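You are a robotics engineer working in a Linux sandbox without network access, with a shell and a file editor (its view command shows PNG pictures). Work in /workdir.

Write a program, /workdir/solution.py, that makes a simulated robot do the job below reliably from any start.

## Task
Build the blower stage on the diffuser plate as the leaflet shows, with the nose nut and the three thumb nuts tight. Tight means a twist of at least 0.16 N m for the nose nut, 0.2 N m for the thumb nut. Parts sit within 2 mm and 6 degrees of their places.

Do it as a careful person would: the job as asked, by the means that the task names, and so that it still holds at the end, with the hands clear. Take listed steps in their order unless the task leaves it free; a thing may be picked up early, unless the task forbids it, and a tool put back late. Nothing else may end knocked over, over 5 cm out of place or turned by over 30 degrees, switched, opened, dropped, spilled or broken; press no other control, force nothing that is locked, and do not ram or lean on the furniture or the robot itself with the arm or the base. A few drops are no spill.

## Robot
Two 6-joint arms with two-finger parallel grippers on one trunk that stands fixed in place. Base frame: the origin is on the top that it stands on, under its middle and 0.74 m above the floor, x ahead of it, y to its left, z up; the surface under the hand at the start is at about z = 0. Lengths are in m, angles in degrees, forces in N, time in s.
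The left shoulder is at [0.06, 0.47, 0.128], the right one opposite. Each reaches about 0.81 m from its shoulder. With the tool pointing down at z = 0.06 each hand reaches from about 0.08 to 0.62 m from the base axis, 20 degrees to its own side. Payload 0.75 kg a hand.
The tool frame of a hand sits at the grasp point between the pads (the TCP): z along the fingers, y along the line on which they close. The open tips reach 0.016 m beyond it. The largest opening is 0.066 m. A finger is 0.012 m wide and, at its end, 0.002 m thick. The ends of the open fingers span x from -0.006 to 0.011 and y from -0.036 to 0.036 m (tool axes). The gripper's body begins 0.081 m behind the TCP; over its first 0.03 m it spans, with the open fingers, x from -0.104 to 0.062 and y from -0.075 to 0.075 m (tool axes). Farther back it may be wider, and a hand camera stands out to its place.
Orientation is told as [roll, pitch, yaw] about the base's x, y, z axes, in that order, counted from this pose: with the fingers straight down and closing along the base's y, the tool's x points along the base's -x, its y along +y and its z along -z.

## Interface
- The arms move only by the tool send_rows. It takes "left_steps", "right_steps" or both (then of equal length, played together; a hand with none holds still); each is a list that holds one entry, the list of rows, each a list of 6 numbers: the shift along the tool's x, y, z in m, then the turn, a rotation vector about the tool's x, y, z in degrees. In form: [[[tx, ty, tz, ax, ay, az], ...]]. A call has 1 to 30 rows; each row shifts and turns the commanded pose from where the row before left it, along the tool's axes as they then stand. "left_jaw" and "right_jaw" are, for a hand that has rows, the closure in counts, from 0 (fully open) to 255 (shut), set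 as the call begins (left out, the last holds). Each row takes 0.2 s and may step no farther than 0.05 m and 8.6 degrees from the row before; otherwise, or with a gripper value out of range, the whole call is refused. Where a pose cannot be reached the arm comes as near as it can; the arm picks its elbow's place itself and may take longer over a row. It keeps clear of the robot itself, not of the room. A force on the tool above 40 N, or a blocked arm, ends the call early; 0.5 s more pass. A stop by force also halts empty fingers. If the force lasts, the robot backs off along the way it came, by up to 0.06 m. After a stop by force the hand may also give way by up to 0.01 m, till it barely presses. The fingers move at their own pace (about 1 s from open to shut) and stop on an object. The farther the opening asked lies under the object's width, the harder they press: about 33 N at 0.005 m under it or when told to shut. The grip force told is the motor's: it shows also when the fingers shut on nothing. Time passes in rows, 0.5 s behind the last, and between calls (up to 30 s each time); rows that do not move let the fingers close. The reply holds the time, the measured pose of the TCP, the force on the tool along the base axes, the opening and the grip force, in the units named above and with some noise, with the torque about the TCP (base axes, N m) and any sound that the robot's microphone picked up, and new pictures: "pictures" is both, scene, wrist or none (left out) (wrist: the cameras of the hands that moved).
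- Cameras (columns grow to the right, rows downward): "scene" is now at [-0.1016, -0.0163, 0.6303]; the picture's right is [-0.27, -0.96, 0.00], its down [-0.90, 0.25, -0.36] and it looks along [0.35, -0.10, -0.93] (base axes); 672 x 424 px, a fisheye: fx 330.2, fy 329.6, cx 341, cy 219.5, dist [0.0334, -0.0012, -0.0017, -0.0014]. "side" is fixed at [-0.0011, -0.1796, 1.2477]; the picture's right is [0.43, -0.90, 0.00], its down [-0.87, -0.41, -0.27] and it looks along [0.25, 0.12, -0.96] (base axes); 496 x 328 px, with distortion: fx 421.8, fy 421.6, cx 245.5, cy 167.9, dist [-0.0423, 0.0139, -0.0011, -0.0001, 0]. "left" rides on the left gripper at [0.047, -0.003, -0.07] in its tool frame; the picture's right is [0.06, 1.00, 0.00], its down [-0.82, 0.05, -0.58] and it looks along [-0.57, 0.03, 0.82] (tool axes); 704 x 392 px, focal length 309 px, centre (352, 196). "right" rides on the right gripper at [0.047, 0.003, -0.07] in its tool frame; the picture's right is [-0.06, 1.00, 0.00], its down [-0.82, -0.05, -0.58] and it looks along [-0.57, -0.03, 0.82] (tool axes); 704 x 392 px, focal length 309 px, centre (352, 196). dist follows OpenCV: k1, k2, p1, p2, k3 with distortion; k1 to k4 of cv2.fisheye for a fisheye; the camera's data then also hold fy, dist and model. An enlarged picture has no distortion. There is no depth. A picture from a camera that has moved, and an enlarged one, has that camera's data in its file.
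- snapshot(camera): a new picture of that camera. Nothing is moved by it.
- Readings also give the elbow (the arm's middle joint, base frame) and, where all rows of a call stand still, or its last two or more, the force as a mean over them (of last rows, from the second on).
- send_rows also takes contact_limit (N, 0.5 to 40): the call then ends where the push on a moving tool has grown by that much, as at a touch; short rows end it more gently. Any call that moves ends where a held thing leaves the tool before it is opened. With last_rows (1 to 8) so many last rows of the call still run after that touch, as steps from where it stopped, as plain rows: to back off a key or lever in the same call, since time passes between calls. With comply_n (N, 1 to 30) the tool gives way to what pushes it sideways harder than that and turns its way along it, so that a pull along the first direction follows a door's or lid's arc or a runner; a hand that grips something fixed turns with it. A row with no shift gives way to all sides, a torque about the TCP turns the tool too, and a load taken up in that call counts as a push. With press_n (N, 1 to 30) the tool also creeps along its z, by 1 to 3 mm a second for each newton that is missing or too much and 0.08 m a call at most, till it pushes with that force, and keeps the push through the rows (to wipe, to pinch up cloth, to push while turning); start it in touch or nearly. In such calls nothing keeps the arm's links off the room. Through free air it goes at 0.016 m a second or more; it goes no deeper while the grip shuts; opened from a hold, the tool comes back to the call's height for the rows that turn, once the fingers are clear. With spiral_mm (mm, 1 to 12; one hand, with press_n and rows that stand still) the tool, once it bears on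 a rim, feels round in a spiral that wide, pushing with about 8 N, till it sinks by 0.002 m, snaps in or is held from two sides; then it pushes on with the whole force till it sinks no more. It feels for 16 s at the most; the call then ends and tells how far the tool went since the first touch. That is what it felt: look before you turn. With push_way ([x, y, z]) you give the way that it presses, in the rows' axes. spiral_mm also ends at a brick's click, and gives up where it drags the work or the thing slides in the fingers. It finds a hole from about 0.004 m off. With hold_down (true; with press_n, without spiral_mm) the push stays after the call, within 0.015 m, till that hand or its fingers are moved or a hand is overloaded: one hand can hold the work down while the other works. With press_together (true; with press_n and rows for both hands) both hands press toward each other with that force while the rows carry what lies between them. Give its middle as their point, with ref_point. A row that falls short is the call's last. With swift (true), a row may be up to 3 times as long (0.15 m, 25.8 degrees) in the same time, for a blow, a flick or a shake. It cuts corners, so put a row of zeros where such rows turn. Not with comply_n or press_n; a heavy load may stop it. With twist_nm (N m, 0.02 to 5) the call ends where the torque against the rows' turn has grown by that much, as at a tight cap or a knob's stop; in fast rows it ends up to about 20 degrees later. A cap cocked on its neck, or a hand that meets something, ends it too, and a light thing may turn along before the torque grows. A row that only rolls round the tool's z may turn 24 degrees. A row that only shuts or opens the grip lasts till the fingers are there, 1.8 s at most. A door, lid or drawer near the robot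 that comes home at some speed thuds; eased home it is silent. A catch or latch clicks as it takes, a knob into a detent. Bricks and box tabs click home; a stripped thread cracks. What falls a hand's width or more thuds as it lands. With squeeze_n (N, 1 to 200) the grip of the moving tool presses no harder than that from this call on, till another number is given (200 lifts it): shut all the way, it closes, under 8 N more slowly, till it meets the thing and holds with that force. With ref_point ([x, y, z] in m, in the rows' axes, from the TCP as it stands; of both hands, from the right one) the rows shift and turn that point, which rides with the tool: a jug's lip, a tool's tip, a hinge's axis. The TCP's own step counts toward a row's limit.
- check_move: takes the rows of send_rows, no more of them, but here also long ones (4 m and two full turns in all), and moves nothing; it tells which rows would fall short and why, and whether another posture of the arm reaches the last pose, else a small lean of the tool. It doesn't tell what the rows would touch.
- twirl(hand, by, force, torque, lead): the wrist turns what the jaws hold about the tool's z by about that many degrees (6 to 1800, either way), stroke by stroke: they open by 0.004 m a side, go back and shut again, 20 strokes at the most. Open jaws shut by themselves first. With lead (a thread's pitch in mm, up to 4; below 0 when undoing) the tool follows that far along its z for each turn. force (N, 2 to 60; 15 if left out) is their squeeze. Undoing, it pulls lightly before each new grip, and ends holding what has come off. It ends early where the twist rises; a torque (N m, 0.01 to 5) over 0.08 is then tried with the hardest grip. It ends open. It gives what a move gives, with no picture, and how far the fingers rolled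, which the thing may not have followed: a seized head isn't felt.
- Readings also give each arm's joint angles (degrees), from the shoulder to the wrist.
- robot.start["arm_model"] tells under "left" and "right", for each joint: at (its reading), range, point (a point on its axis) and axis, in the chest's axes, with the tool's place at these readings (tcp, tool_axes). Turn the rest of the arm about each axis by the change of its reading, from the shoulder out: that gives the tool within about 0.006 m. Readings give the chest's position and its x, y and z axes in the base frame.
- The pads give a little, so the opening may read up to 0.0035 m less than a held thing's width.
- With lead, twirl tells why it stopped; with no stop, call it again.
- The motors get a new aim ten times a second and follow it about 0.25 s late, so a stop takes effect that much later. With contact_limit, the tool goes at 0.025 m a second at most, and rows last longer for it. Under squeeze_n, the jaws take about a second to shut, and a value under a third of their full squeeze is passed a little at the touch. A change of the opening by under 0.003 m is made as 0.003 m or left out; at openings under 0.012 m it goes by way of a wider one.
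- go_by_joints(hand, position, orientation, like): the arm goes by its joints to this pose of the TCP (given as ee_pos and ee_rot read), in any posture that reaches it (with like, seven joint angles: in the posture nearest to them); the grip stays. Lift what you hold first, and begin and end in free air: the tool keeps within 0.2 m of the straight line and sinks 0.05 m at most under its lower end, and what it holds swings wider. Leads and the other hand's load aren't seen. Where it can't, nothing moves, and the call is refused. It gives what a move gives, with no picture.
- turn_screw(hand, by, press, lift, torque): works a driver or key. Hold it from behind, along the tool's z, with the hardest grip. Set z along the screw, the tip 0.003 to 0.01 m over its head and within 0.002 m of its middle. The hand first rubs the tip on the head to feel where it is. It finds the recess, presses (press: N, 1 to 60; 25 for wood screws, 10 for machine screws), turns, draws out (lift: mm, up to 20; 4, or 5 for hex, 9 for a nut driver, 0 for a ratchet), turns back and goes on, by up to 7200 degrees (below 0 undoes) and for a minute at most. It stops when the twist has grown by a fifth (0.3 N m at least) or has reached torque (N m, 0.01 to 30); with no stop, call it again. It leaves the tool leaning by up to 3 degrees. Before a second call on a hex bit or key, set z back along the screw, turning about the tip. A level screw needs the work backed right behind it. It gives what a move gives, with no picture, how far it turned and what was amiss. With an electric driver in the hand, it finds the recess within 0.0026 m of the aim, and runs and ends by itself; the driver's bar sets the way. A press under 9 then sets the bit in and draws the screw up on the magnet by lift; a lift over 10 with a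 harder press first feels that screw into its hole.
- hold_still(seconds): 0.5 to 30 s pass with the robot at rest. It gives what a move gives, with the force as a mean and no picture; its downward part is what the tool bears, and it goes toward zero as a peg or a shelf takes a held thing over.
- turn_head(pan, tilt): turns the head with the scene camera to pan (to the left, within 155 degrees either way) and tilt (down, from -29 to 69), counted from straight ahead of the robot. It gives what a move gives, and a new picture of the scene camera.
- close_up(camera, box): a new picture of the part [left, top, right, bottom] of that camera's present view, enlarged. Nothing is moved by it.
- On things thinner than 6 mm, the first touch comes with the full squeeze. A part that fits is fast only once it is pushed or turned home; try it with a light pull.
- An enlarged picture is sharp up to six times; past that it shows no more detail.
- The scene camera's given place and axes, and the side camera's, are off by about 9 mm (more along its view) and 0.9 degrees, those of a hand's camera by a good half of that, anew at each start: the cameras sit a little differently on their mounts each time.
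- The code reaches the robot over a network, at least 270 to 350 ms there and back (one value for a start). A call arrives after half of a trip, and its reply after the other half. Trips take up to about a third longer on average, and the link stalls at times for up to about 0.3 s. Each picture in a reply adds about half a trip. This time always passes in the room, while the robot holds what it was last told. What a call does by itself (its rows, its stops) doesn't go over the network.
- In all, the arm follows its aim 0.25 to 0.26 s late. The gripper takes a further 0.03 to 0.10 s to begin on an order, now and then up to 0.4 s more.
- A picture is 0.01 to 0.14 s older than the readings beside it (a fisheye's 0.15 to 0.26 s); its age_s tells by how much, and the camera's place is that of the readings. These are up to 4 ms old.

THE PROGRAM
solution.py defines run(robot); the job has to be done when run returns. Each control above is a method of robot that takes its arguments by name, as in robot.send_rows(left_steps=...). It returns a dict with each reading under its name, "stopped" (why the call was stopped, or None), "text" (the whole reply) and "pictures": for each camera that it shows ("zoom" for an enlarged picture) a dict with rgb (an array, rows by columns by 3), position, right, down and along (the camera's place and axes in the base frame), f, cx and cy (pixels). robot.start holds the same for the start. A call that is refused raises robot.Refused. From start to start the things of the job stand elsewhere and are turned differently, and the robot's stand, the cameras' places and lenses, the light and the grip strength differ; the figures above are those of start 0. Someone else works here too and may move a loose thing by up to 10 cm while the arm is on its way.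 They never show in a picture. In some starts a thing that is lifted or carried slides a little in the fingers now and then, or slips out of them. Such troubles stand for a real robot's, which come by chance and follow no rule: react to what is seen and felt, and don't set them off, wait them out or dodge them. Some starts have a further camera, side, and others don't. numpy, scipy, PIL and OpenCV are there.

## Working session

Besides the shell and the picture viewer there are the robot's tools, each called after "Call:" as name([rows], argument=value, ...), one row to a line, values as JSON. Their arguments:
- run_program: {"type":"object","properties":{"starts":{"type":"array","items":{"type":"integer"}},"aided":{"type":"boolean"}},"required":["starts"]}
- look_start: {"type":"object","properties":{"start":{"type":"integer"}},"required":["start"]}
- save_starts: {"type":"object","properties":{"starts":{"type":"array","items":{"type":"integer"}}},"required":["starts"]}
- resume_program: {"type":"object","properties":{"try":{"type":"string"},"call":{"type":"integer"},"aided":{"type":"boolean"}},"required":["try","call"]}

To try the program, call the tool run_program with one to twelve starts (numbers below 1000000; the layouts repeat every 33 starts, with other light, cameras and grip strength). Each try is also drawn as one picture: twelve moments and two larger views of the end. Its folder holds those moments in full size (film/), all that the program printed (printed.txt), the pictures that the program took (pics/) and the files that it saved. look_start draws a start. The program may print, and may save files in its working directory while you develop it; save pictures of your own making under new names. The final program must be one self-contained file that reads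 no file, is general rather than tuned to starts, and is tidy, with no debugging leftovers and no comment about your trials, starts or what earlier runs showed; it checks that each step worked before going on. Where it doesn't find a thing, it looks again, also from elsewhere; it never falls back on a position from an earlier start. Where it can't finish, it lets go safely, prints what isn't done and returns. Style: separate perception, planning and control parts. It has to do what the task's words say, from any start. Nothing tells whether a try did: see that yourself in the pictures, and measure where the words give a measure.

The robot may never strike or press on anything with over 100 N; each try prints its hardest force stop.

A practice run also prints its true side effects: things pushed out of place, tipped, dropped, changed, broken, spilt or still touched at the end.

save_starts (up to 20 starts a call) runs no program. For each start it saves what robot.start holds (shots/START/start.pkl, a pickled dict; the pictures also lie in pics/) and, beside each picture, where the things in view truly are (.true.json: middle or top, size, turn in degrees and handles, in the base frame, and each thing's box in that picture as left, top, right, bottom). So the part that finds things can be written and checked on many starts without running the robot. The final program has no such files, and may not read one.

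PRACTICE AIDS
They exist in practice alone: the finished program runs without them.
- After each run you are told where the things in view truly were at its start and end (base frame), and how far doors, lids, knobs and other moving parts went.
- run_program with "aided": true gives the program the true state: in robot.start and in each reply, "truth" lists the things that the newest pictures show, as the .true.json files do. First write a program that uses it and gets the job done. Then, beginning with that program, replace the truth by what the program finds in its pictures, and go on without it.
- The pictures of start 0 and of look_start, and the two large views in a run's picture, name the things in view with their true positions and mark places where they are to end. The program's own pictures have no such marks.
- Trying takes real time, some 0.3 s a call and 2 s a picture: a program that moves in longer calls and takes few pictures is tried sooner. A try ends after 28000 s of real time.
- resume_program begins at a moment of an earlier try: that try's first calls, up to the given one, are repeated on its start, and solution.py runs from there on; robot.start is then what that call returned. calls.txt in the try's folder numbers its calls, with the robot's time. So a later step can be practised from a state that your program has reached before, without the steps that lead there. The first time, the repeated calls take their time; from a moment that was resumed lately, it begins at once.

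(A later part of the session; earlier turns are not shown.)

```bash
cd /workdir && ls -la . src dev && wc -l src/*.py && cat build.sh && cat dev/wrap.py dev/m_b.py
```

```text
.:
total 188
drwxr-xr-x 11 agent agent   4096 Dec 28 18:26 .
drwxr-xr-x 22 root  root    4096 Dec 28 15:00 ..
drwxr-xr-x  2 agent agent   4096 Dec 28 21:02 __pycache__
drwxr-xr-x  4 agent agent   4096 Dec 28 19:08 bak
-rwxr-xr-x  1 agent agent    136 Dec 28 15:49 build.sh
drwxr-xr-x  2 agent agent   4096 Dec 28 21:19 dev
-rw-r--r--  1 agent agent    837 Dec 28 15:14 mont.py
drwxr-xr-x  2 agent agent   4096 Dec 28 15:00 pics
drwxr-xr-x 41 agent agent   4096 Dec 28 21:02 runs
drwxr-xr-x 35 agent agent   4096 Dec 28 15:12 shots
-rw-r--r--  1 agent agent 130102 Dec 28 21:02 solution.py
drwxr-xr-x  2 agent agent   4096 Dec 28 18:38 src
drwxr-xr-x  3 agent agent   4096 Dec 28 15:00 start0
drwxr-xr-x  2 agent agent   4096 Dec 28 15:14 v

dev:
total 280
drwxr-xr-x  2 agent agent  4096 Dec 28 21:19 .
drwxr-xr-x 11 agent agent  4096 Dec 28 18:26 ..
-rw-r--r--  1 agent agent   659 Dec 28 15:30 an2.py
-rw-r--r--  1 agent agent  2666 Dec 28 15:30 an3.py
-rw-r--r--  1 agent agent  1771 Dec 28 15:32 an4.py
-rw-r--r--  1 agent agent  1926 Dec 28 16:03 cal0.py
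-rw-r--r--  1 agent agent  1034 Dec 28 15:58 devlib.py
-rw-r--r--  1 agent agent  1009 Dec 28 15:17 e1.py
-rw-r--r--  1 agent agent   909 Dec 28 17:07 e10.py
-rw-r--r--  1 agent agent  1822 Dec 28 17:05 e11.py
-rw-r--r--  1 agent agent  4387 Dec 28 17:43 e12.py
-rw-r--r--  1 agent agent  4881 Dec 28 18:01 e13.py
-rw-r--r--  1 agent agent  1562 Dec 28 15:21 e2.py
-rw-r--r--  1 agent agent   431 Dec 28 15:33 e3.py
-rw-r--r--  1 agent agent   806 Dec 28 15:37 e4.py
-rw-r--r--  1 agent agent  5023 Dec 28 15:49 e5.py
-rw-r--r--  1 agent agent  1769 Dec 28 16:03 e6.py
-rw-r--r--  1 agent agent  1697 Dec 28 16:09 e7.py
-rw-r--r--  1 agent agent  1180 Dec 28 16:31 e8.py
-rw-r--r--  1 agent agent  2264 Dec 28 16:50 e9.py
-rw-r--r--  1 agent agent   370 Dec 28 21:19 ed.py
-rw-r--r--  1 agent agent 18045 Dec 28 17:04 guard.pkl
-rw-r--r--  1 agent agent 22708 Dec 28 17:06 guard2.pkl
-rw-r--r--  1 agent agent  1814 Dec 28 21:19 ideval.py
-rw-r--r--  1 agent agent  3634 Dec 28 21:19 kept.py
-rw-r--r--  1 agent agent  5468 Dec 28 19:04 leaflets.pkl
-rw-r--r--  1 agent agent  1226 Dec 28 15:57 m1.py
-rw-r--r--  1 agent agent  1979 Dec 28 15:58 m2.py
-rw-r--r--  1 agent agent  2360 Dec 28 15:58 m3.py
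-rw-r--r--  1 agent agent  1883 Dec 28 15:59 m4.py
-rw-r--r--  1 agent agent  2526 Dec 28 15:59 m5.py
-rw-r--r--  1 agent agent  1863 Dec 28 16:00 m6.py
-rw-r--r--  1 agent agent   123 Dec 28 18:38 m_a.py
-rw-r--r--  1 agent agent   115 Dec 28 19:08 m_b.py
-rw-r--r--  1 agent agent  2138 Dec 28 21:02 m_t.py
-rw-r--r--  1 agent agent   864 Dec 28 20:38 mkres.py
-rw-r--r--  1 agent agent  1914 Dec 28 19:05 plancheck.py
-rw-r--r--  1 agent agent  5097 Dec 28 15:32 platefit0.py
-rw-r--r--  1 agent agent  3796 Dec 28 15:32 plates.pkl
-rw-r--r--  1 agent agent 24059 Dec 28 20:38 res.py
-rw-r--r--  1 agent agent   779 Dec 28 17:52 res13.py
-rw-r--r--  1 agent agent  2431 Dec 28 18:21 s1.py
-rw-r--r--  1 agent agent  4868 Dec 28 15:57 shapes0.py
-rw-r--r--  1 agent agent  1417 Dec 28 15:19 vis.py
-rw-r--r--  1 agent agent  6510 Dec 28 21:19 wrap.py
-rw-r--r--  1 agent agent  4025 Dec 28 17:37 xhelp.py
-rw-r--r--  1 agent agent  2043 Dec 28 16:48 xins.py
-rw-r--r--  1 agent agent  4422 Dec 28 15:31 xlib.py

src:
total 124
drwxr-xr-x  2 agent agent  4096 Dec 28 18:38 .
drwxr-xr-x 11 agent agent  4096 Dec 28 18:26 ..
-rw-r--r--  1 agent agent  3481 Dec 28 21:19 a_base.py
-rw-r--r--  1 agent agent 12754 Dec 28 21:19 b_parts.py
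-rw-r--r--  1 agent agent  5610 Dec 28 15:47 c_kin.py
-rw-r--r--  1 agent agent 14370 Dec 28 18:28 d_see.py
-rw-r--r--  1 agent agent 12791 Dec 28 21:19 e_map.py
-rw-r--r--  1 agent agent 21140 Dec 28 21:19 g_plan.py
-rw-r--r--  1 agent agent 11582 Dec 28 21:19 h_ctrl.py
-rw-r--r--  1 agent agent 19691 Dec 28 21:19 j_job.py
   136 src/a_base.py
   241 src/b_parts.py
   131 src/c_kin.py
   287 src/d_see.py
   262 src/e_map.py
   388 src/g_plan.py
   235 src/h_ctrl.py
   401 src/j_job.py
  2081 total
#!/bin/bash
# ./build.sh [dev files...]  -> solution.py
cd /workdir; cat src/*.py "$@" > solution.py; python3 -m py_compile solution.py

# ---- dev logging wrappers
import time as _time
LINES = []
def say(*a):
    LINES.append(f"{ROBOT.clock():6.0f} #{len(ROBOT.log) - 1} " + ' '.join(str(x) for x in a))
def rel(A, B): return (step_between(A, B) / ([MM] * 3 + [DEG] * 3)).round(1)
def _clock(s):
    for n, k, r in reversed(s.log):
        if isinstance(r, dict) and 'clock' in r: return r['clock']
Log.clock = _clock
def hook(cls, name, after=None, before=None):
    f = getattr(cls, name)
    def g(*a, **k):
        if before: before(*a, **k)
        r = f(*a, **k)
        if after: after(r, *a, **k)
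        return r
    setattr(cls, name, g)
def ghook(name, after):
    f = globals()[name]
    def g(*a, **k):
        r = f(*a, **k); after(r, *a, **k); return r
    globals()[name] = g
def pstate(parts): return [(KINDS.index(p.kind), p.frame.copy(), 0) for p in parts]
def state(j):
    return dict(base=j.bench.base, mat=j.bench.mat, leaflet=j.bench.leaflet, loose=pstate(j.bench.loose), seated=pstate(j.bench.seated), busy=j.busy,
                load=j.load and (KINDS.index(j.load[0]), j.load[1]), call=len(ROBOT.log) - 1,
                arms={s: dict(rough=a.model.rough_base, unknowns=a.model.unknowns, sightings=list(a.model.sightings), mounts=list(a.mounts), aim=a.aim, shoulder=a.shoulder) for s, a in j.arms.items()})
STATES = []
def checkpoint(j, tag): STATES.append((tag, state(j)))
def _kv(v, arm, picture):
    keep('view', v, side=arm.side, opening=arm.opening, call=len(ROBOT.log) - 1, tool=arm.model.tool(v.joints), state=len(STATES), loose=pstate(JOB.bench.loose), load=JOB.load and (KINDS.index(JOB.load[0]), JOB.load[1])); v.k = KEPT[-1]
hook(Arm, '_view', _kv)
def _fit(tag):
    def f(r, view, kind, *a, **k):
        if hasattr(view, 'k'): view.k.setdefault('fits', []).append((tag, KINDS.index(kind), r.frame, r.share))
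        LAST[tag] = r
    return f
LAST = {}
ghook('refit_resting', _fit('rest')); ghook('fit_held', _fit('held'))
ghook('identify', lambda r, view, patch, hidden, t: say('  id', patch.colour, f'{patch.detail:.1f}', (patch.spot[:2] / MM).round(), r and (r.kind.name, round(tilt_of(r.frame) / DEG)), 'v', len(KEPT) - 1))
hook(Eyes, 'sight_plate', lambda r, e, arm, view, load=None: load and say('  sight', r, r and rel(arm.model.sightings[-1][1], LAST['c0'])[:3], r and rel(arm.model.sightings[-1][1], view.camera)[:3]), lambda e, arm, view, load=None: LAST.update(c0=view.camera))
hook(Eyes, 'confirm', lambda r, e, arm, view, part: say('  confirm', round(LAST['rest'].share, 2), rel(LAST['p0'], part.frame), 'v', len(KEPT) - 1), lambda e, arm, view, part: LAST.update(p0=part.frame))
hook(Eyes, 'measure_held', lambda r, e, arm, kind, held: say('  held', round(LAST['held'].share, 2), rel(held, r), 'v', len(KEPT) - 1))
hook(Eyes, 'is_seated', lambda r, e, arm, view, kind, seat: say('  seated', r, round(LAST['rest'].share, 2), rel(seat, LAST['rest'].frame), 'v', len(KEPT) - 1))
def _co(j, m):
    checkpoint(j, m.part.kind.name); say('MOVE', len(STATES) - 1, m.part.kind.name, m.side, 'lean', round(m.lean / DEG), 'spin', round(m.spin / DEG), 'w', round(m.width / MM), 'from', (m.part.frame[:2, 3] / MM).round(), 'to', (m.goal[:3, 3] / MM).round(), 'cost', round(m.cost, 1))
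hook(Job, 'carry_out', None, _co)
hook(Job, 'enter', None, lambda j, arm, seat, top: LAST.update(goal=raised(seat, top - seat[2, 3])))
def _sink(r, arm, held, height, slack, force):
    if force > 3.5 and JOB.load: say('  sink', LAST['s0'][:3], '->', rel(LAST['goal'], arm.tool @ held), 'aim', round((height - LAST['goal'][2, 3]) / MM, 1))
hook(Arm, 'sink', _sink, lambda arm, held, *a: LAST.update(s0=rel(LAST.get('goal', np.eye(4)), arm.tool @ held)))
hook(Job, 'pick', lambda r, j, arm, m: say('  picked', j.load and round(arm.opening / MM, 1)))
hook(Job, 'search', lambda r, j, kinds, n: say('searched', [len(j.bench.loose_ones(k)) for k in KINDS]), lambda j, kinds, n: checkpoint(j, 'search'))
def _tr(j, t):
    say('TROUBLE', t); print(LINES[-1][:130]); LAST['n'] = LAST.get('n', 0) + 1 + 4 * ('was found that' in str(t))
    if LAST['n'] > globals().get('MAXTR', 99): raise SystemError('dev abort')
hook(Job, 'recover', None, _tr)
def dump():
    ROBOT.save(); pickle.dump(STATES, open('states.pkl', 'wb')); open('lines.txt', 'w').write('\n'.join(LINES) + '\n')
    for k in KEPT: k['rgb'] = cv2.imencode('.jpg', k['rgb'], [cv2.IMWRITE_JPEG_QUALITY, 97, cv2.IMWRITE_JPEG_SAMPLING_FACTOR, cv2.IMWRITE_JPEG_SAMPLING_FACTOR_444])[1]
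    save_kept()
def restore(robot, S):
    r = robot.hold_still(seconds=0.5); robot.start = dict(r, pictures={}, arm_model={s: dict(point=[0, a['shoulder'][:3, 3] - r['chest position']]) for s, a in S['arms'].items()})
    j = Job(robot); j.bench = j.eyes.bench = Bench(S['base'], S['mat'], S['leaflet']); j.busy = S['busy']; j.load = S['load'] and (KINDS[S['load'][0]], S['load'][1])
    j.bench.loose, j.bench.seated = ([Part(KINDS[k], f) for k, f, d in S[n]] for n in ('loose', 'seated'))
    for s, a in j.arms.items():
        A = S['arms'][s]; a.model = ArmModel(s, A['rough']); a.model._adopt(A['unknowns']); a.model.sightings = A['sightings']; a.mounts = A['mounts']; a.aim = A['aim']
    return j
def run(robot):
    global ROBOT, JOB
    ROBOT = Log(robot); t0 = _time.time()
    try:
        JOB = restore(ROBOT, RESUME) if 'RESUME' in globals() else Job(ROBOT)
        main(JOB)
    except Exception:
        import traceback; say(traceback.format_exc()); print(traceback.format_exc()[-600:])
    finally:
        print('clock', ROBOT.clock(), 'calls', len(ROBOT.log), 'pics', len(KEPT), 'real', round(_time.time() - t0), 'cpu', round(_time.process_time()), 'seated', JOB.bench and len(JOB.bench.seated)); dump()
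def _roll(r, arm, opening, angle, *a, **k):
    rp = arm.reply; s = arm.side; p = transform(inverse(arm.tool), [*LAST['goal'][:2, 3], arm.tool[2, 3] - .015]) / MM
    snd = [l for l in rp['text'].split('\n') if not l.startswith(('left', 'right', 'chest', 'head', 'clock'))]
    t = f"{arm.joints[5] / DEG:.0f}:{arm.twist:.2f}:{p[0]:.1f}" + (str(snd) if snd else '')
    if opening == 0 and LINES[-1].startswith('r') : LINES[-1] += ' ' + t
    elif opening == 0: LINES.append(f"r {rp['clock']:.0f} #{len(ROBOT.log) - 1} z{arm.tool[2, 3] / MM - 15.5:.1f} y{p[1]:.1f} tilt{180 - tilt_of(arm.tool) / DEG:.1f} op{arm.opening / MM:.1f} {rp[s + '_grasp_force']}N " + t)
    else: LINES[-1] = ' ' + LINES[-1]
hook(Arm, 'roll', _roll)
hook(Arm, 'holds_fast', lambda r, a: say('  fast', r, [round(x[2][a.side + '_ee_pos'][2] / MM, 1) for x in ROBOT.log[-4:]]))
def main(j):
    j.get_bearings(); j.search(KINDS, 40)
    for kind in KINDS[1:]: j.fit_all(kind)
    j.call(None)
```

```bash
cd /workdir && cat src/j_job.py
```

```text
# ======================================================================================
# Control: the job.
# ======================================================================================

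def is_tight(kind, twists):
    """Whether a nut has borne clearly more than its twist: by much at one reading, or by less at several."""
    return sum(max(0, twist - kind.thread[1] - 0.03) for twist in twists) > 0.11


class Eyes:
    """Takes the pictures, and keeps the map and the arms' models up to date with them."""

    def __init__(self, robot, arms):
        self.robot, self.arms, self.bench = robot, arms, None

    def find_bench(self):
        """Finds the plate, the mat and the leaflet with the head's camera."""
        for pan, tilt in ((0, 62), (12, 68), (-12, 55), (0, 48), (25, 60), (-25, 66)):
            picture = self.robot.turn_head(pan=pan, tilt=tilt)["pictures"]["scene"]
            view = View(picture, told_camera(picture))
            plate = search_plate(view, [0.3, 0], 0.25, 18 * DEG)
            middle = np.clip(view.project(raised(plate, PLATE_TOP)[:3, 3]), 80, view.size - 81).astype(int)
            box = np.r_[middle - 80, middle + 80].tolist()
            picture = self.robot.close_up(camera="scene", box=box)["pictures"]["zoom"]
            close = View(picture, inverse(plate) @ told_camera(picture))
            if fit_camera(close, 16) is None:
                continue
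            base = close.camera @ inverse(told_camera(picture))
            view.camera = base @ view.camera
            mat, leaflet = find_mat(view), find_leaflet(view)
            if mat is not None and leaflet is not None:
                level = inverse(pose(rot_z(-yaw_of(base)), inverse(base)[:3, 3] * [1, 1, 0]))
                self.bench = Bench(level, mat, leaflet)
                return self.bench
        raise Trouble("the plate, the mat or the leaflet was not found")

    def hand_in(self, arm, view, load=None):
        """What the hand and its load cover."""
        tool = arm.model.tool(view.joints)
        return fingers(tool, arm.opening) + (Part(load[0], tool @ load[1]).bodies() if load else [])

    def sight_plate(self, arm, view, load=None):
        """Improves the arm's model by a picture that shows the plate. Tells whether it did."""
        known = len(arm.model.sightings)
        blockers = self.hand_in(arm, view, load) + [body for part in self.bench.seated for body in part.bodies()]
        if known < 3:
            view.camera = inverse(search_plate(view, [0, 0], 0.05, 10 * DEG)) @ view.camera
        covariance = fit_camera(view, 16 if known < 4 else 11, blockers)
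        if covariance is not None:
            arm.model.learn(view.joints, view.camera, covariance)
        view.camera = arm.model.camera(view.joints)
        return covariance is not None

    def close_up(self, arm, corners, margin):
        """An enlarged picture of the part of the hand camera's view that holds these pixels."""
        size = np.array(HAND_CAMERA["rgb"].shape[1::-1])
        low, high = corners.min(0) - margin, corners.max(0) + margin
        half = np.clip(((high - low) / size).max(), 0.2, 1) * size / 2
        middle = np.clip((low + high) / 2, half, size - half)
        return arm.view(np.r_[middle - half, middle + half])

    def close_up_of(self, arm, kind, frame):
        view = View(HAND_CAMERA, arm.model.camera(arm.joints))
        return self.close_up(arm, view.project(transform(frame, kind.shape.hull)), 22)

    def scan(self, arm, view):
        """Enters what a picture shows in the map. Gives a mask of the pixels that are accounted for."""
        hand = self.hand_in(arm, view)
        doubts, clear = self.bench.update(view, hand)
        for patch in sorted(doubts, key=lambda patch: -patch.detail)[:10]:
            if not self.bench.explains(view, patch):
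                self.bench.update(self.close_up(arm, patch.box.reshape(2, 2), 16), hand)
        return clear | self.bench.mask_of_parts(view)

    def confirm(self, arm, view, part):
        """Checks that a part still lies where the map has it, and sharpens its pose."""
        self.scan(arm, view)
        if part not in self.bench.loose:
            raise Trouble(f"the {part.kind.name} is no longer where it was", part.middle)
        round_part = holds(part.kind, part.frame)[1] > 3
        hidden = view.covered(self.hand_in(arm, view), 3)
        fit = max((refit_resting(view, part.kind, part.frame, hidden, span, 0 if round_part else 8 * DEG)
                   for span in (5 * MM, 13 * MM)), key=lambda fit: fit.share)
        if fit.share < 0.3:
            self.bench.loose.remove(part)
            raise Trouble(f"the {part.kind.name} was not made out from close by", part.middle)
        part.frame = pose(part.frame[:3, :3], fit.frame[:3, 3]) if round_part else fit.frame

    def measure_held(self, arm, kind, held):
        """Where the part sits in the hand."""
        view = self.close_up_of(arm, kind, arm.tool @ held)
        tool = arm.model.tool(view.joints)
        fit = fit_held(view, kind, tool, arm.opening, tool @ held)
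        if fit.share < 0.25:
            raise Trouble(f"the {kind.name} was not made out in the fingers")
        return inverse(tool) @ fit.frame

    def is_seated(self, arm, view, kind, seat):
        fit = refit_resting(view, kind, seat, view.covered(self.hand_in(arm, view), 3), 2 * MM)
        return fit.share > 0.25 and np.linalg.norm(fit.frame[:3, 3] - seat[:3, 3]) < 2.5 * MM


class Job:
    """Builds the stage, one move after another."""

    OFFSETS = np.array([(0, 0, 0), (1, 0, 0), (-1, 0, 0), (0, 1, 0), (0, -1, 0), (0, 0, 0), (1.3, 1.3, 0),
                        (-1.3, -1.3, 0), (1.3, -1.3, 0), (-1.3, 1.3, 0)]) * MM

    def __init__(self, robot):
        self.arms = {side: Arm(robot, side) for side in ("left", "right")}
        self.eyes = Eyes(robot, self.arms)
        self.bench = self.busy = self.load = self.hint = None
        self.shunned, self.searches = [], 0

    @property
    def models(self):
        return {side: arm.model for side, arm in self.arms.items()}

    def path(self, arm, goal):
        cloud = self.load and transform(self.load[1], self.load[0].shape.hull)
        path = find_path(Relief(self.bench), arm.model, arm.joints, goal, round(arm.opening, 3), cloud)
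        if path is None:
            raise Trouble(f"no free way was found for the {arm.side} arm")
        return path

    def travel(self, arm, goal, **options):
        arm.follow(self.path(arm, goal), 0.03 if self.load else 0.04, **options)

    def look_from(self, arm, goal):
        self.travel(arm, goal, pictures="wrist")
        return arm.last_view()

    def call(self, side):
        """Parks the arm that is out, unless it is the one that is called for."""
        if self.busy not in (None, side):
            self.travel(self.arms[self.busy], self.arms[self.busy].parking, rest=0)
        self.busy = side
        return self.arms.get(side)

    # ---- Finding out where things are

    def get_bearings(self):
        for arm in self.arms.values():
            if not any(arm.anchor(arm.parking) for _ in range(3)):
                raise Trouble(f"the {arm.side} arm could not be drawn back")
        self.bench = self.eyes.find_bench()
        for side, arm in self.arms.items():
            arm.model = ArmModel(side, self.bench.base @ arm.shoulder)
            postures = plate_postures(Relief(self.bench), self.call(side).model, 12)
            for joints in sorted(postures[:7], key=lambda q: (q is not postures[0], q[5])) + postures[7:]:
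                if len(arm.model.sightings) < 7:
                    self.eyes.sight_plate(arm, self.look_from(arm, joints))
            if len(arm.model.sightings) < 4:
                raise Trouble(f"the {side} hand's camera did not make out the plate")
        left, right = (model.base[:3, 3] * [1, 1, 0] for model in self.models.values())
        middle = pose(rot_z(math.atan2(right[0] - left[0], left[1] - right[1])), (left + right) / 2)
        self.bench.base = middle @ pose(None, -self.arms["left"].shoulder[:3, 3] * [1, 0, 0])

    def search(self, kinds, looks):
        """Looks over the mat till there is a part for each free seat of these kinds."""
        survey = Survey(self.bench, self.models, self.hint, 7 * self.searches)
        self.hint, self.searches = None, self.searches + 1
        for _ in range(looks):
            if not any(self.bench.lacks(kind) for kind in kinds):
                return
            side, joints = survey.next_look(self.busy)
            arm = self.call(side)
            if arm.opening < FULL_OPENING - 3 * MM:
                arm.jaws(FULL_OPENING)
            if find_path(survey.relief, arm.model, arm.joints, joints, FULL_OPENING):
                view = self.look_from(arm, joints)
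                survey.note(view, arm.tool, self.eyes.scan(arm, view))

    # ---- Moving parts

    def pick(self, arm, move):
        part, kind = move.part, move.part.kind

        def stance():
            fit = fit_hand(Relief(self.bench, part), grasp(kind, part.frame, move.spin, move.lean), move.width,
                           () if move.seats else nudges_for(kind, move.width))
            if fit is None:
                raise Trouble(f"there is no room for the fingers at the {kind.name}")
            return fit[:2]

        planned = grasp(kind, part.frame, move.spin, move.lean)
        tool, opening = stance()
        depth = max(body[:, 2].max() for body in part.bodies()) - transform(tool, TIPS)[2]
        approach = withdrawn(arm.model, arm.reach(tool), depth + 25 * MM)
        arm.jaws(opening)
        if self.bench.room_from_robot(tool, opening) < 40 * MM:
            if not arm.can_follow(self.path(arm, approach) + [arm.reach(raised(tool, -2 * MM))]):
                self.shunned.append((arm.side, planned, np.inf))
                return
        self.eyes.confirm(arm, self.look_from(arm, approach), part)
        self.shunned.append((arm.side, planned, 3.0))
        tool, narrower = stance()
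        if narrower < opening:
            arm.jaws(narrower)
        arm.slide(raised(tool, 4 * MM), rest=0)
        arm.line_up(np.eye(4), tool, 1 * MM)
        if arm.sink(np.eye(4), tool[2, 3], 1.2 * MM, 4) > tool[2, 3] + 3 * MM:
            raise Trouble(f"a finger landed on something at the {kind.name}")
        arm.relax()
        arm.jaws(0)
        if not -5 * MM < arm.opening - move.width < 2.5 * MM:
            raise Trouble(f"the fingers missed the {kind.name}", part.middle)
        held = inverse(arm.tool) @ part.frame
        held[1, 3] -= transform(held, UP * kind.tips)[1] - 0.3 * MM
        self.bench.loose.remove(part)
        self.load = kind, held
        self.shunned.pop()
        arm.follow([above(arm.model, arm.joints, 25 * MM)], 0.015, rest=0)

    def let_go(self, arm, width, **options):
        """Opens the fingers a little and draws them back."""
        arm.relax()
        self.load = None
        fit = fit_hand(Relief(self.bench), arm.tool, width)
        arm.jaws(fit[1] if fit else width + 8 * MM)
        arm.follow([withdrawn(arm.model, arm.joints, 45 * MM)], 0.015, **options)

    def set_down(self, arm, goal, tool):
        """Sets the part in the hand down on the mat, with the hand in the attitude of a given pose."""
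        kind, held = self.load
        middle = UP * kind.shape.height / 2
        tool = shifted(tool, transform(goal, middle) - transform(tool @ held, middle))
        tool = raised(tool, -transform(tool @ held, kind.shape.hull)[:, 2].min())
        self.travel(arm, backed(arm.model, arm.reach(tool), 15 * MM), rest=0)
        arm.sink(np.eye(4), tool[2, 3] - 2 * MM, 1 * MM, 3)
        part = Part(kind, kind.at_rest(arm.tool @ held))
        self.let_go(arm, arm.opening + 2 * MM, rest=0)
        self.bench.enter(part)

    def enter(self, arm, seat, top):
        """Brings the part in the hand onto whatever it has to slide over or into, which begins at some height."""
        kind, held = self.load
        depth = min(top - seat[2, 3], 3.5 * MM if kind.thread else 6 * MM)
        for offset in self.OFFSETS:
            arm.sink(held, top + 6 * MM, 1.5 * MM, 3)
            arm.line_up(held, shifted(seat, offset + UP * (top - seat[2, 3] - MM)), 0.45 * MM)
            if arm.sink(held, top - 6.5 * MM, 1.5 * MM, 7) < top - depth / 2:
                return
            arm.follow([backed(arm.model, arm.joints, 13 * MM)], rest=1)
            held = self.eyes.measure_held(arm, kind, held)
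            self.load = kind, held
        raise Trouble(f"the {kind.name} did not go in")

    def lower(self, arm, seat):
        """Lowers a part that has entered onto its seat, by short stages. Where it binds, the hand eases off."""
        kind, held = self.load
        for _ in range(14):
            left = (arm.tool @ held)[2, 3] - seat[2, 3]
            if left < 9 * MM:
                break
            goal = raised(seat, max(left - 13 * MM, 4 * MM))
            arm.slide(goal @ inverse(held), 4.5 * MM, rest=0)
            if (arm.tool @ held)[2, 3] > goal[2, 3] + 8 * MM:
                arm.slide(raised(seat, left + 3 * MM) @ inverse(held), 4.5 * MM, rest=0)
                arm.line_up(held, raised(seat, (arm.tool @ held)[2, 3] - seat[2, 3]), 0.45 * MM)
                arm.sink(held, goal[2, 3], 1.5 * MM, 5)
        if arm.sink(held, seat[2, 3] - 3 * MM, 1 * MM, 4) > seat[2, 3] + 3 * MM:
            raise Trouble(f"the {kind.name} stuck on its way down")

    def insert(self, arm, seat):
        (kind, held), part = self.load, Part(self.load[0], seat)
        if kind.thread:
            seat = pose(wound_back(arm.model, kind, seat) @ rot_z(yaw_of(held)) @ np.diag([1, -1, -1]), seat[:3, 3])

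        def hover():
            entry = raised(seat, kind.entries[0] - seat[2, 3])
            return backed(arm.model, arm.reach(entry @ inverse(self.load[1])), 19 * MM)

        self.eyes.sight_plate(arm, self.look_from(arm, hover()), self.load)
        self.load = kind, self.eyes.measure_held(arm, *self.load)
        if abs(hover() - arm.joints).max() > 2 * DEG:
            arm.follow([hover()], rest=0)
        if kind.thread:
            self.start_thread(arm, seat)
            self.screw(arm, kind, seat)
        else:
            for top in kind.entries:
                self.enter(arm, seat, top)
            self.lower(arm, seat)
        self.let_go(arm, kind.width, pictures="wrist")
        if not self.eyes.is_seated(arm, arm.last_view(), kind, part.frame):
            print(f"The {kind.name} was not made out in its seat.")
        self.bench.seated.append(part)

    # ---- Nuts

    def start_thread(self, arm, seat):
        """Presses the nut in the hand onto its thread and gives it the first stroke, till it has caught."""
        kind = self.load[0]
        for _ in range(4):
            self.enter(arm, seat, kind.entries[0])
            arm.sink(self.load[1], seat[2, 3] + THREAD_TURNS * kind.thread[0] - 4 * MM, 0, 5)
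            arm.roll(0, STROKE)
            if arm.holds_fast():
                self.load = None
                return
            arm.roll(0, -STROKE)
            arm.follow([backed(arm.model, arm.joints, kind.entries[0] + 14 * MM - (arm.tool @ self.load[1])[2, 3])])
            self.load = kind, self.eyes.measure_held(arm, *self.load)
        raise Trouble(f"the {kind.name} did not catch its thread")

    def regrip(self, arm, kind, place):
        """Opens the fingers, winds the hand back, and takes a nut with the hand's axis on the nut's."""
        arm.roll(kind.width + 9 * MM, -STROKE)
        held = inverse(grasp(kind, np.eye(4), 0, 0))
        if (arm.tool @ held)[2, 3] < place[2] - 2.5 * MM:
            arm.follow([backed(arm.model, arm.joints, place[2] - (arm.tool @ held)[2, 3] + 3 * MM)], rest=0)
        arm.sink(held, place[2], 1.2 * MM, 3)
        frame = arm.tool @ held
        arm.line_up(held, pose(frame[:3, :3], [*place[:2], frame[2, 3]]), 0.6 * MM)

    def feel_round(self, arm, kind, place, twists):
        """Turns a nut by short steps and notes the twist after each, till it is tight or the fingers creep off it."""
        while arm.joints[5] < STROKE - 16 * DEG and not is_tight(kind, twists):
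            bearing_on = sum(twist > 0.09 for twist in twists[-6:]) > 0
            arm.roll(0, arm.joints[5] + (6 if bearing_on else 16) * DEG)
            twists.append(arm.twist)
            if not -0.5 * MM < transform(inverse(arm.tool), place)[0] < 6 * MM:
                return

    def screw(self, arm, kind, seat):
        """Runs a nut that has caught down its thread by whole strokes, and feels its way through the last turn."""
        turns, twists = THREAD_TURNS - STROKE / math.pi, []
        for _ in range(22):
            place = seat[:3, 3] + UP * turns * kind.thread[0]
            try:
                self.regrip(arm, kind, place)
                if turns > STROKE / math.pi + 0.5:
                    arm.roll(0, STROKE)
                else:
                    self.feel_round(arm, kind, place, twists)
            except Trouble:
                arm.jaws(kind.width + 20 * MM)
                turns = 0
                continue
            if abs(arm.opening - kind.width) > 4 * MM:
                raise Trouble(f"the {kind.name} is not between the fingers", place)
            if is_tight(kind, twists):
                return
            turns = max(0, turns - (arm.joints[5] + STROKE) / (2 * math.pi))
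        raise Trouble(f"the {kind.name} did not get tight")

    def carry_out(self, move):
        arm = self.call(move.side)
        self.pick(arm, move)
        if self.load is None:
            return
        if move.seats:
            self.shunned.append((arm.side, move.put, 4.0))
            self.insert(arm, move.goal)
            self.shunned.pop()
        else:
            if not move.part.upright:
                self.load = self.load[0], self.eyes.measure_held(arm, *self.load)
            self.set_down(arm, move.goal, move.put)

    def recover(self, trouble):
        """Gets the hand clear after a trouble, with nothing in it."""
        arm = self.arms[self.busy]
        self.hint = trouble.place
        if self.load and arm.opening < 4 * MM:
            self.bench.tumbled.add(self.load[0])
            self.load, self.hint = None, arm.tool[:3, 3]
        if self.load:
            arm.follow([above(arm.model, arm.joints, 25 * MM)], 0.015, rest=0)
            self.set_down(arm, *Planner(self.bench, self.models, []).unloading(arm.side, *self.load))
        elif Relief(self.bench).gap(transform(arm.tool, finger_cloud(round(arm.opening, 3))), Relief.WIDE) < 20 * MM:
            self.let_go(arm, arm.opening + 2 * MM, rest=0)

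    def fit_all(self, kind):
        troubles = 0
        for _ in range(25 * len(kind.seats)):
            if not self.bench.free_seats(kind):
                return
            try:
                if self.hint is not None or not self.bench.loose_ones(kind):
                    self.search([kind], 12 if self.bench.loose_ones(kind) else 40)
                move = Planner(self.bench, self.models, self.shunned).plan(kind)
                if move is None:
                    raise Trouble(f"no {kind.name} was found that can be taken")
                self.carry_out(move)
            except Trouble as trouble:
                troubles += 1
                if troubles > 6 + len(kind.seats):
                    raise
                self.recover(trouble)
        raise Trouble(f"the {kind.name} could not be brought to its seat")

    def build(self):
        self.get_bearings()
        self.search(KINDS, 40)
        for kind in KINDS:
            self.fit_all(kind)
        self.call(None)
```

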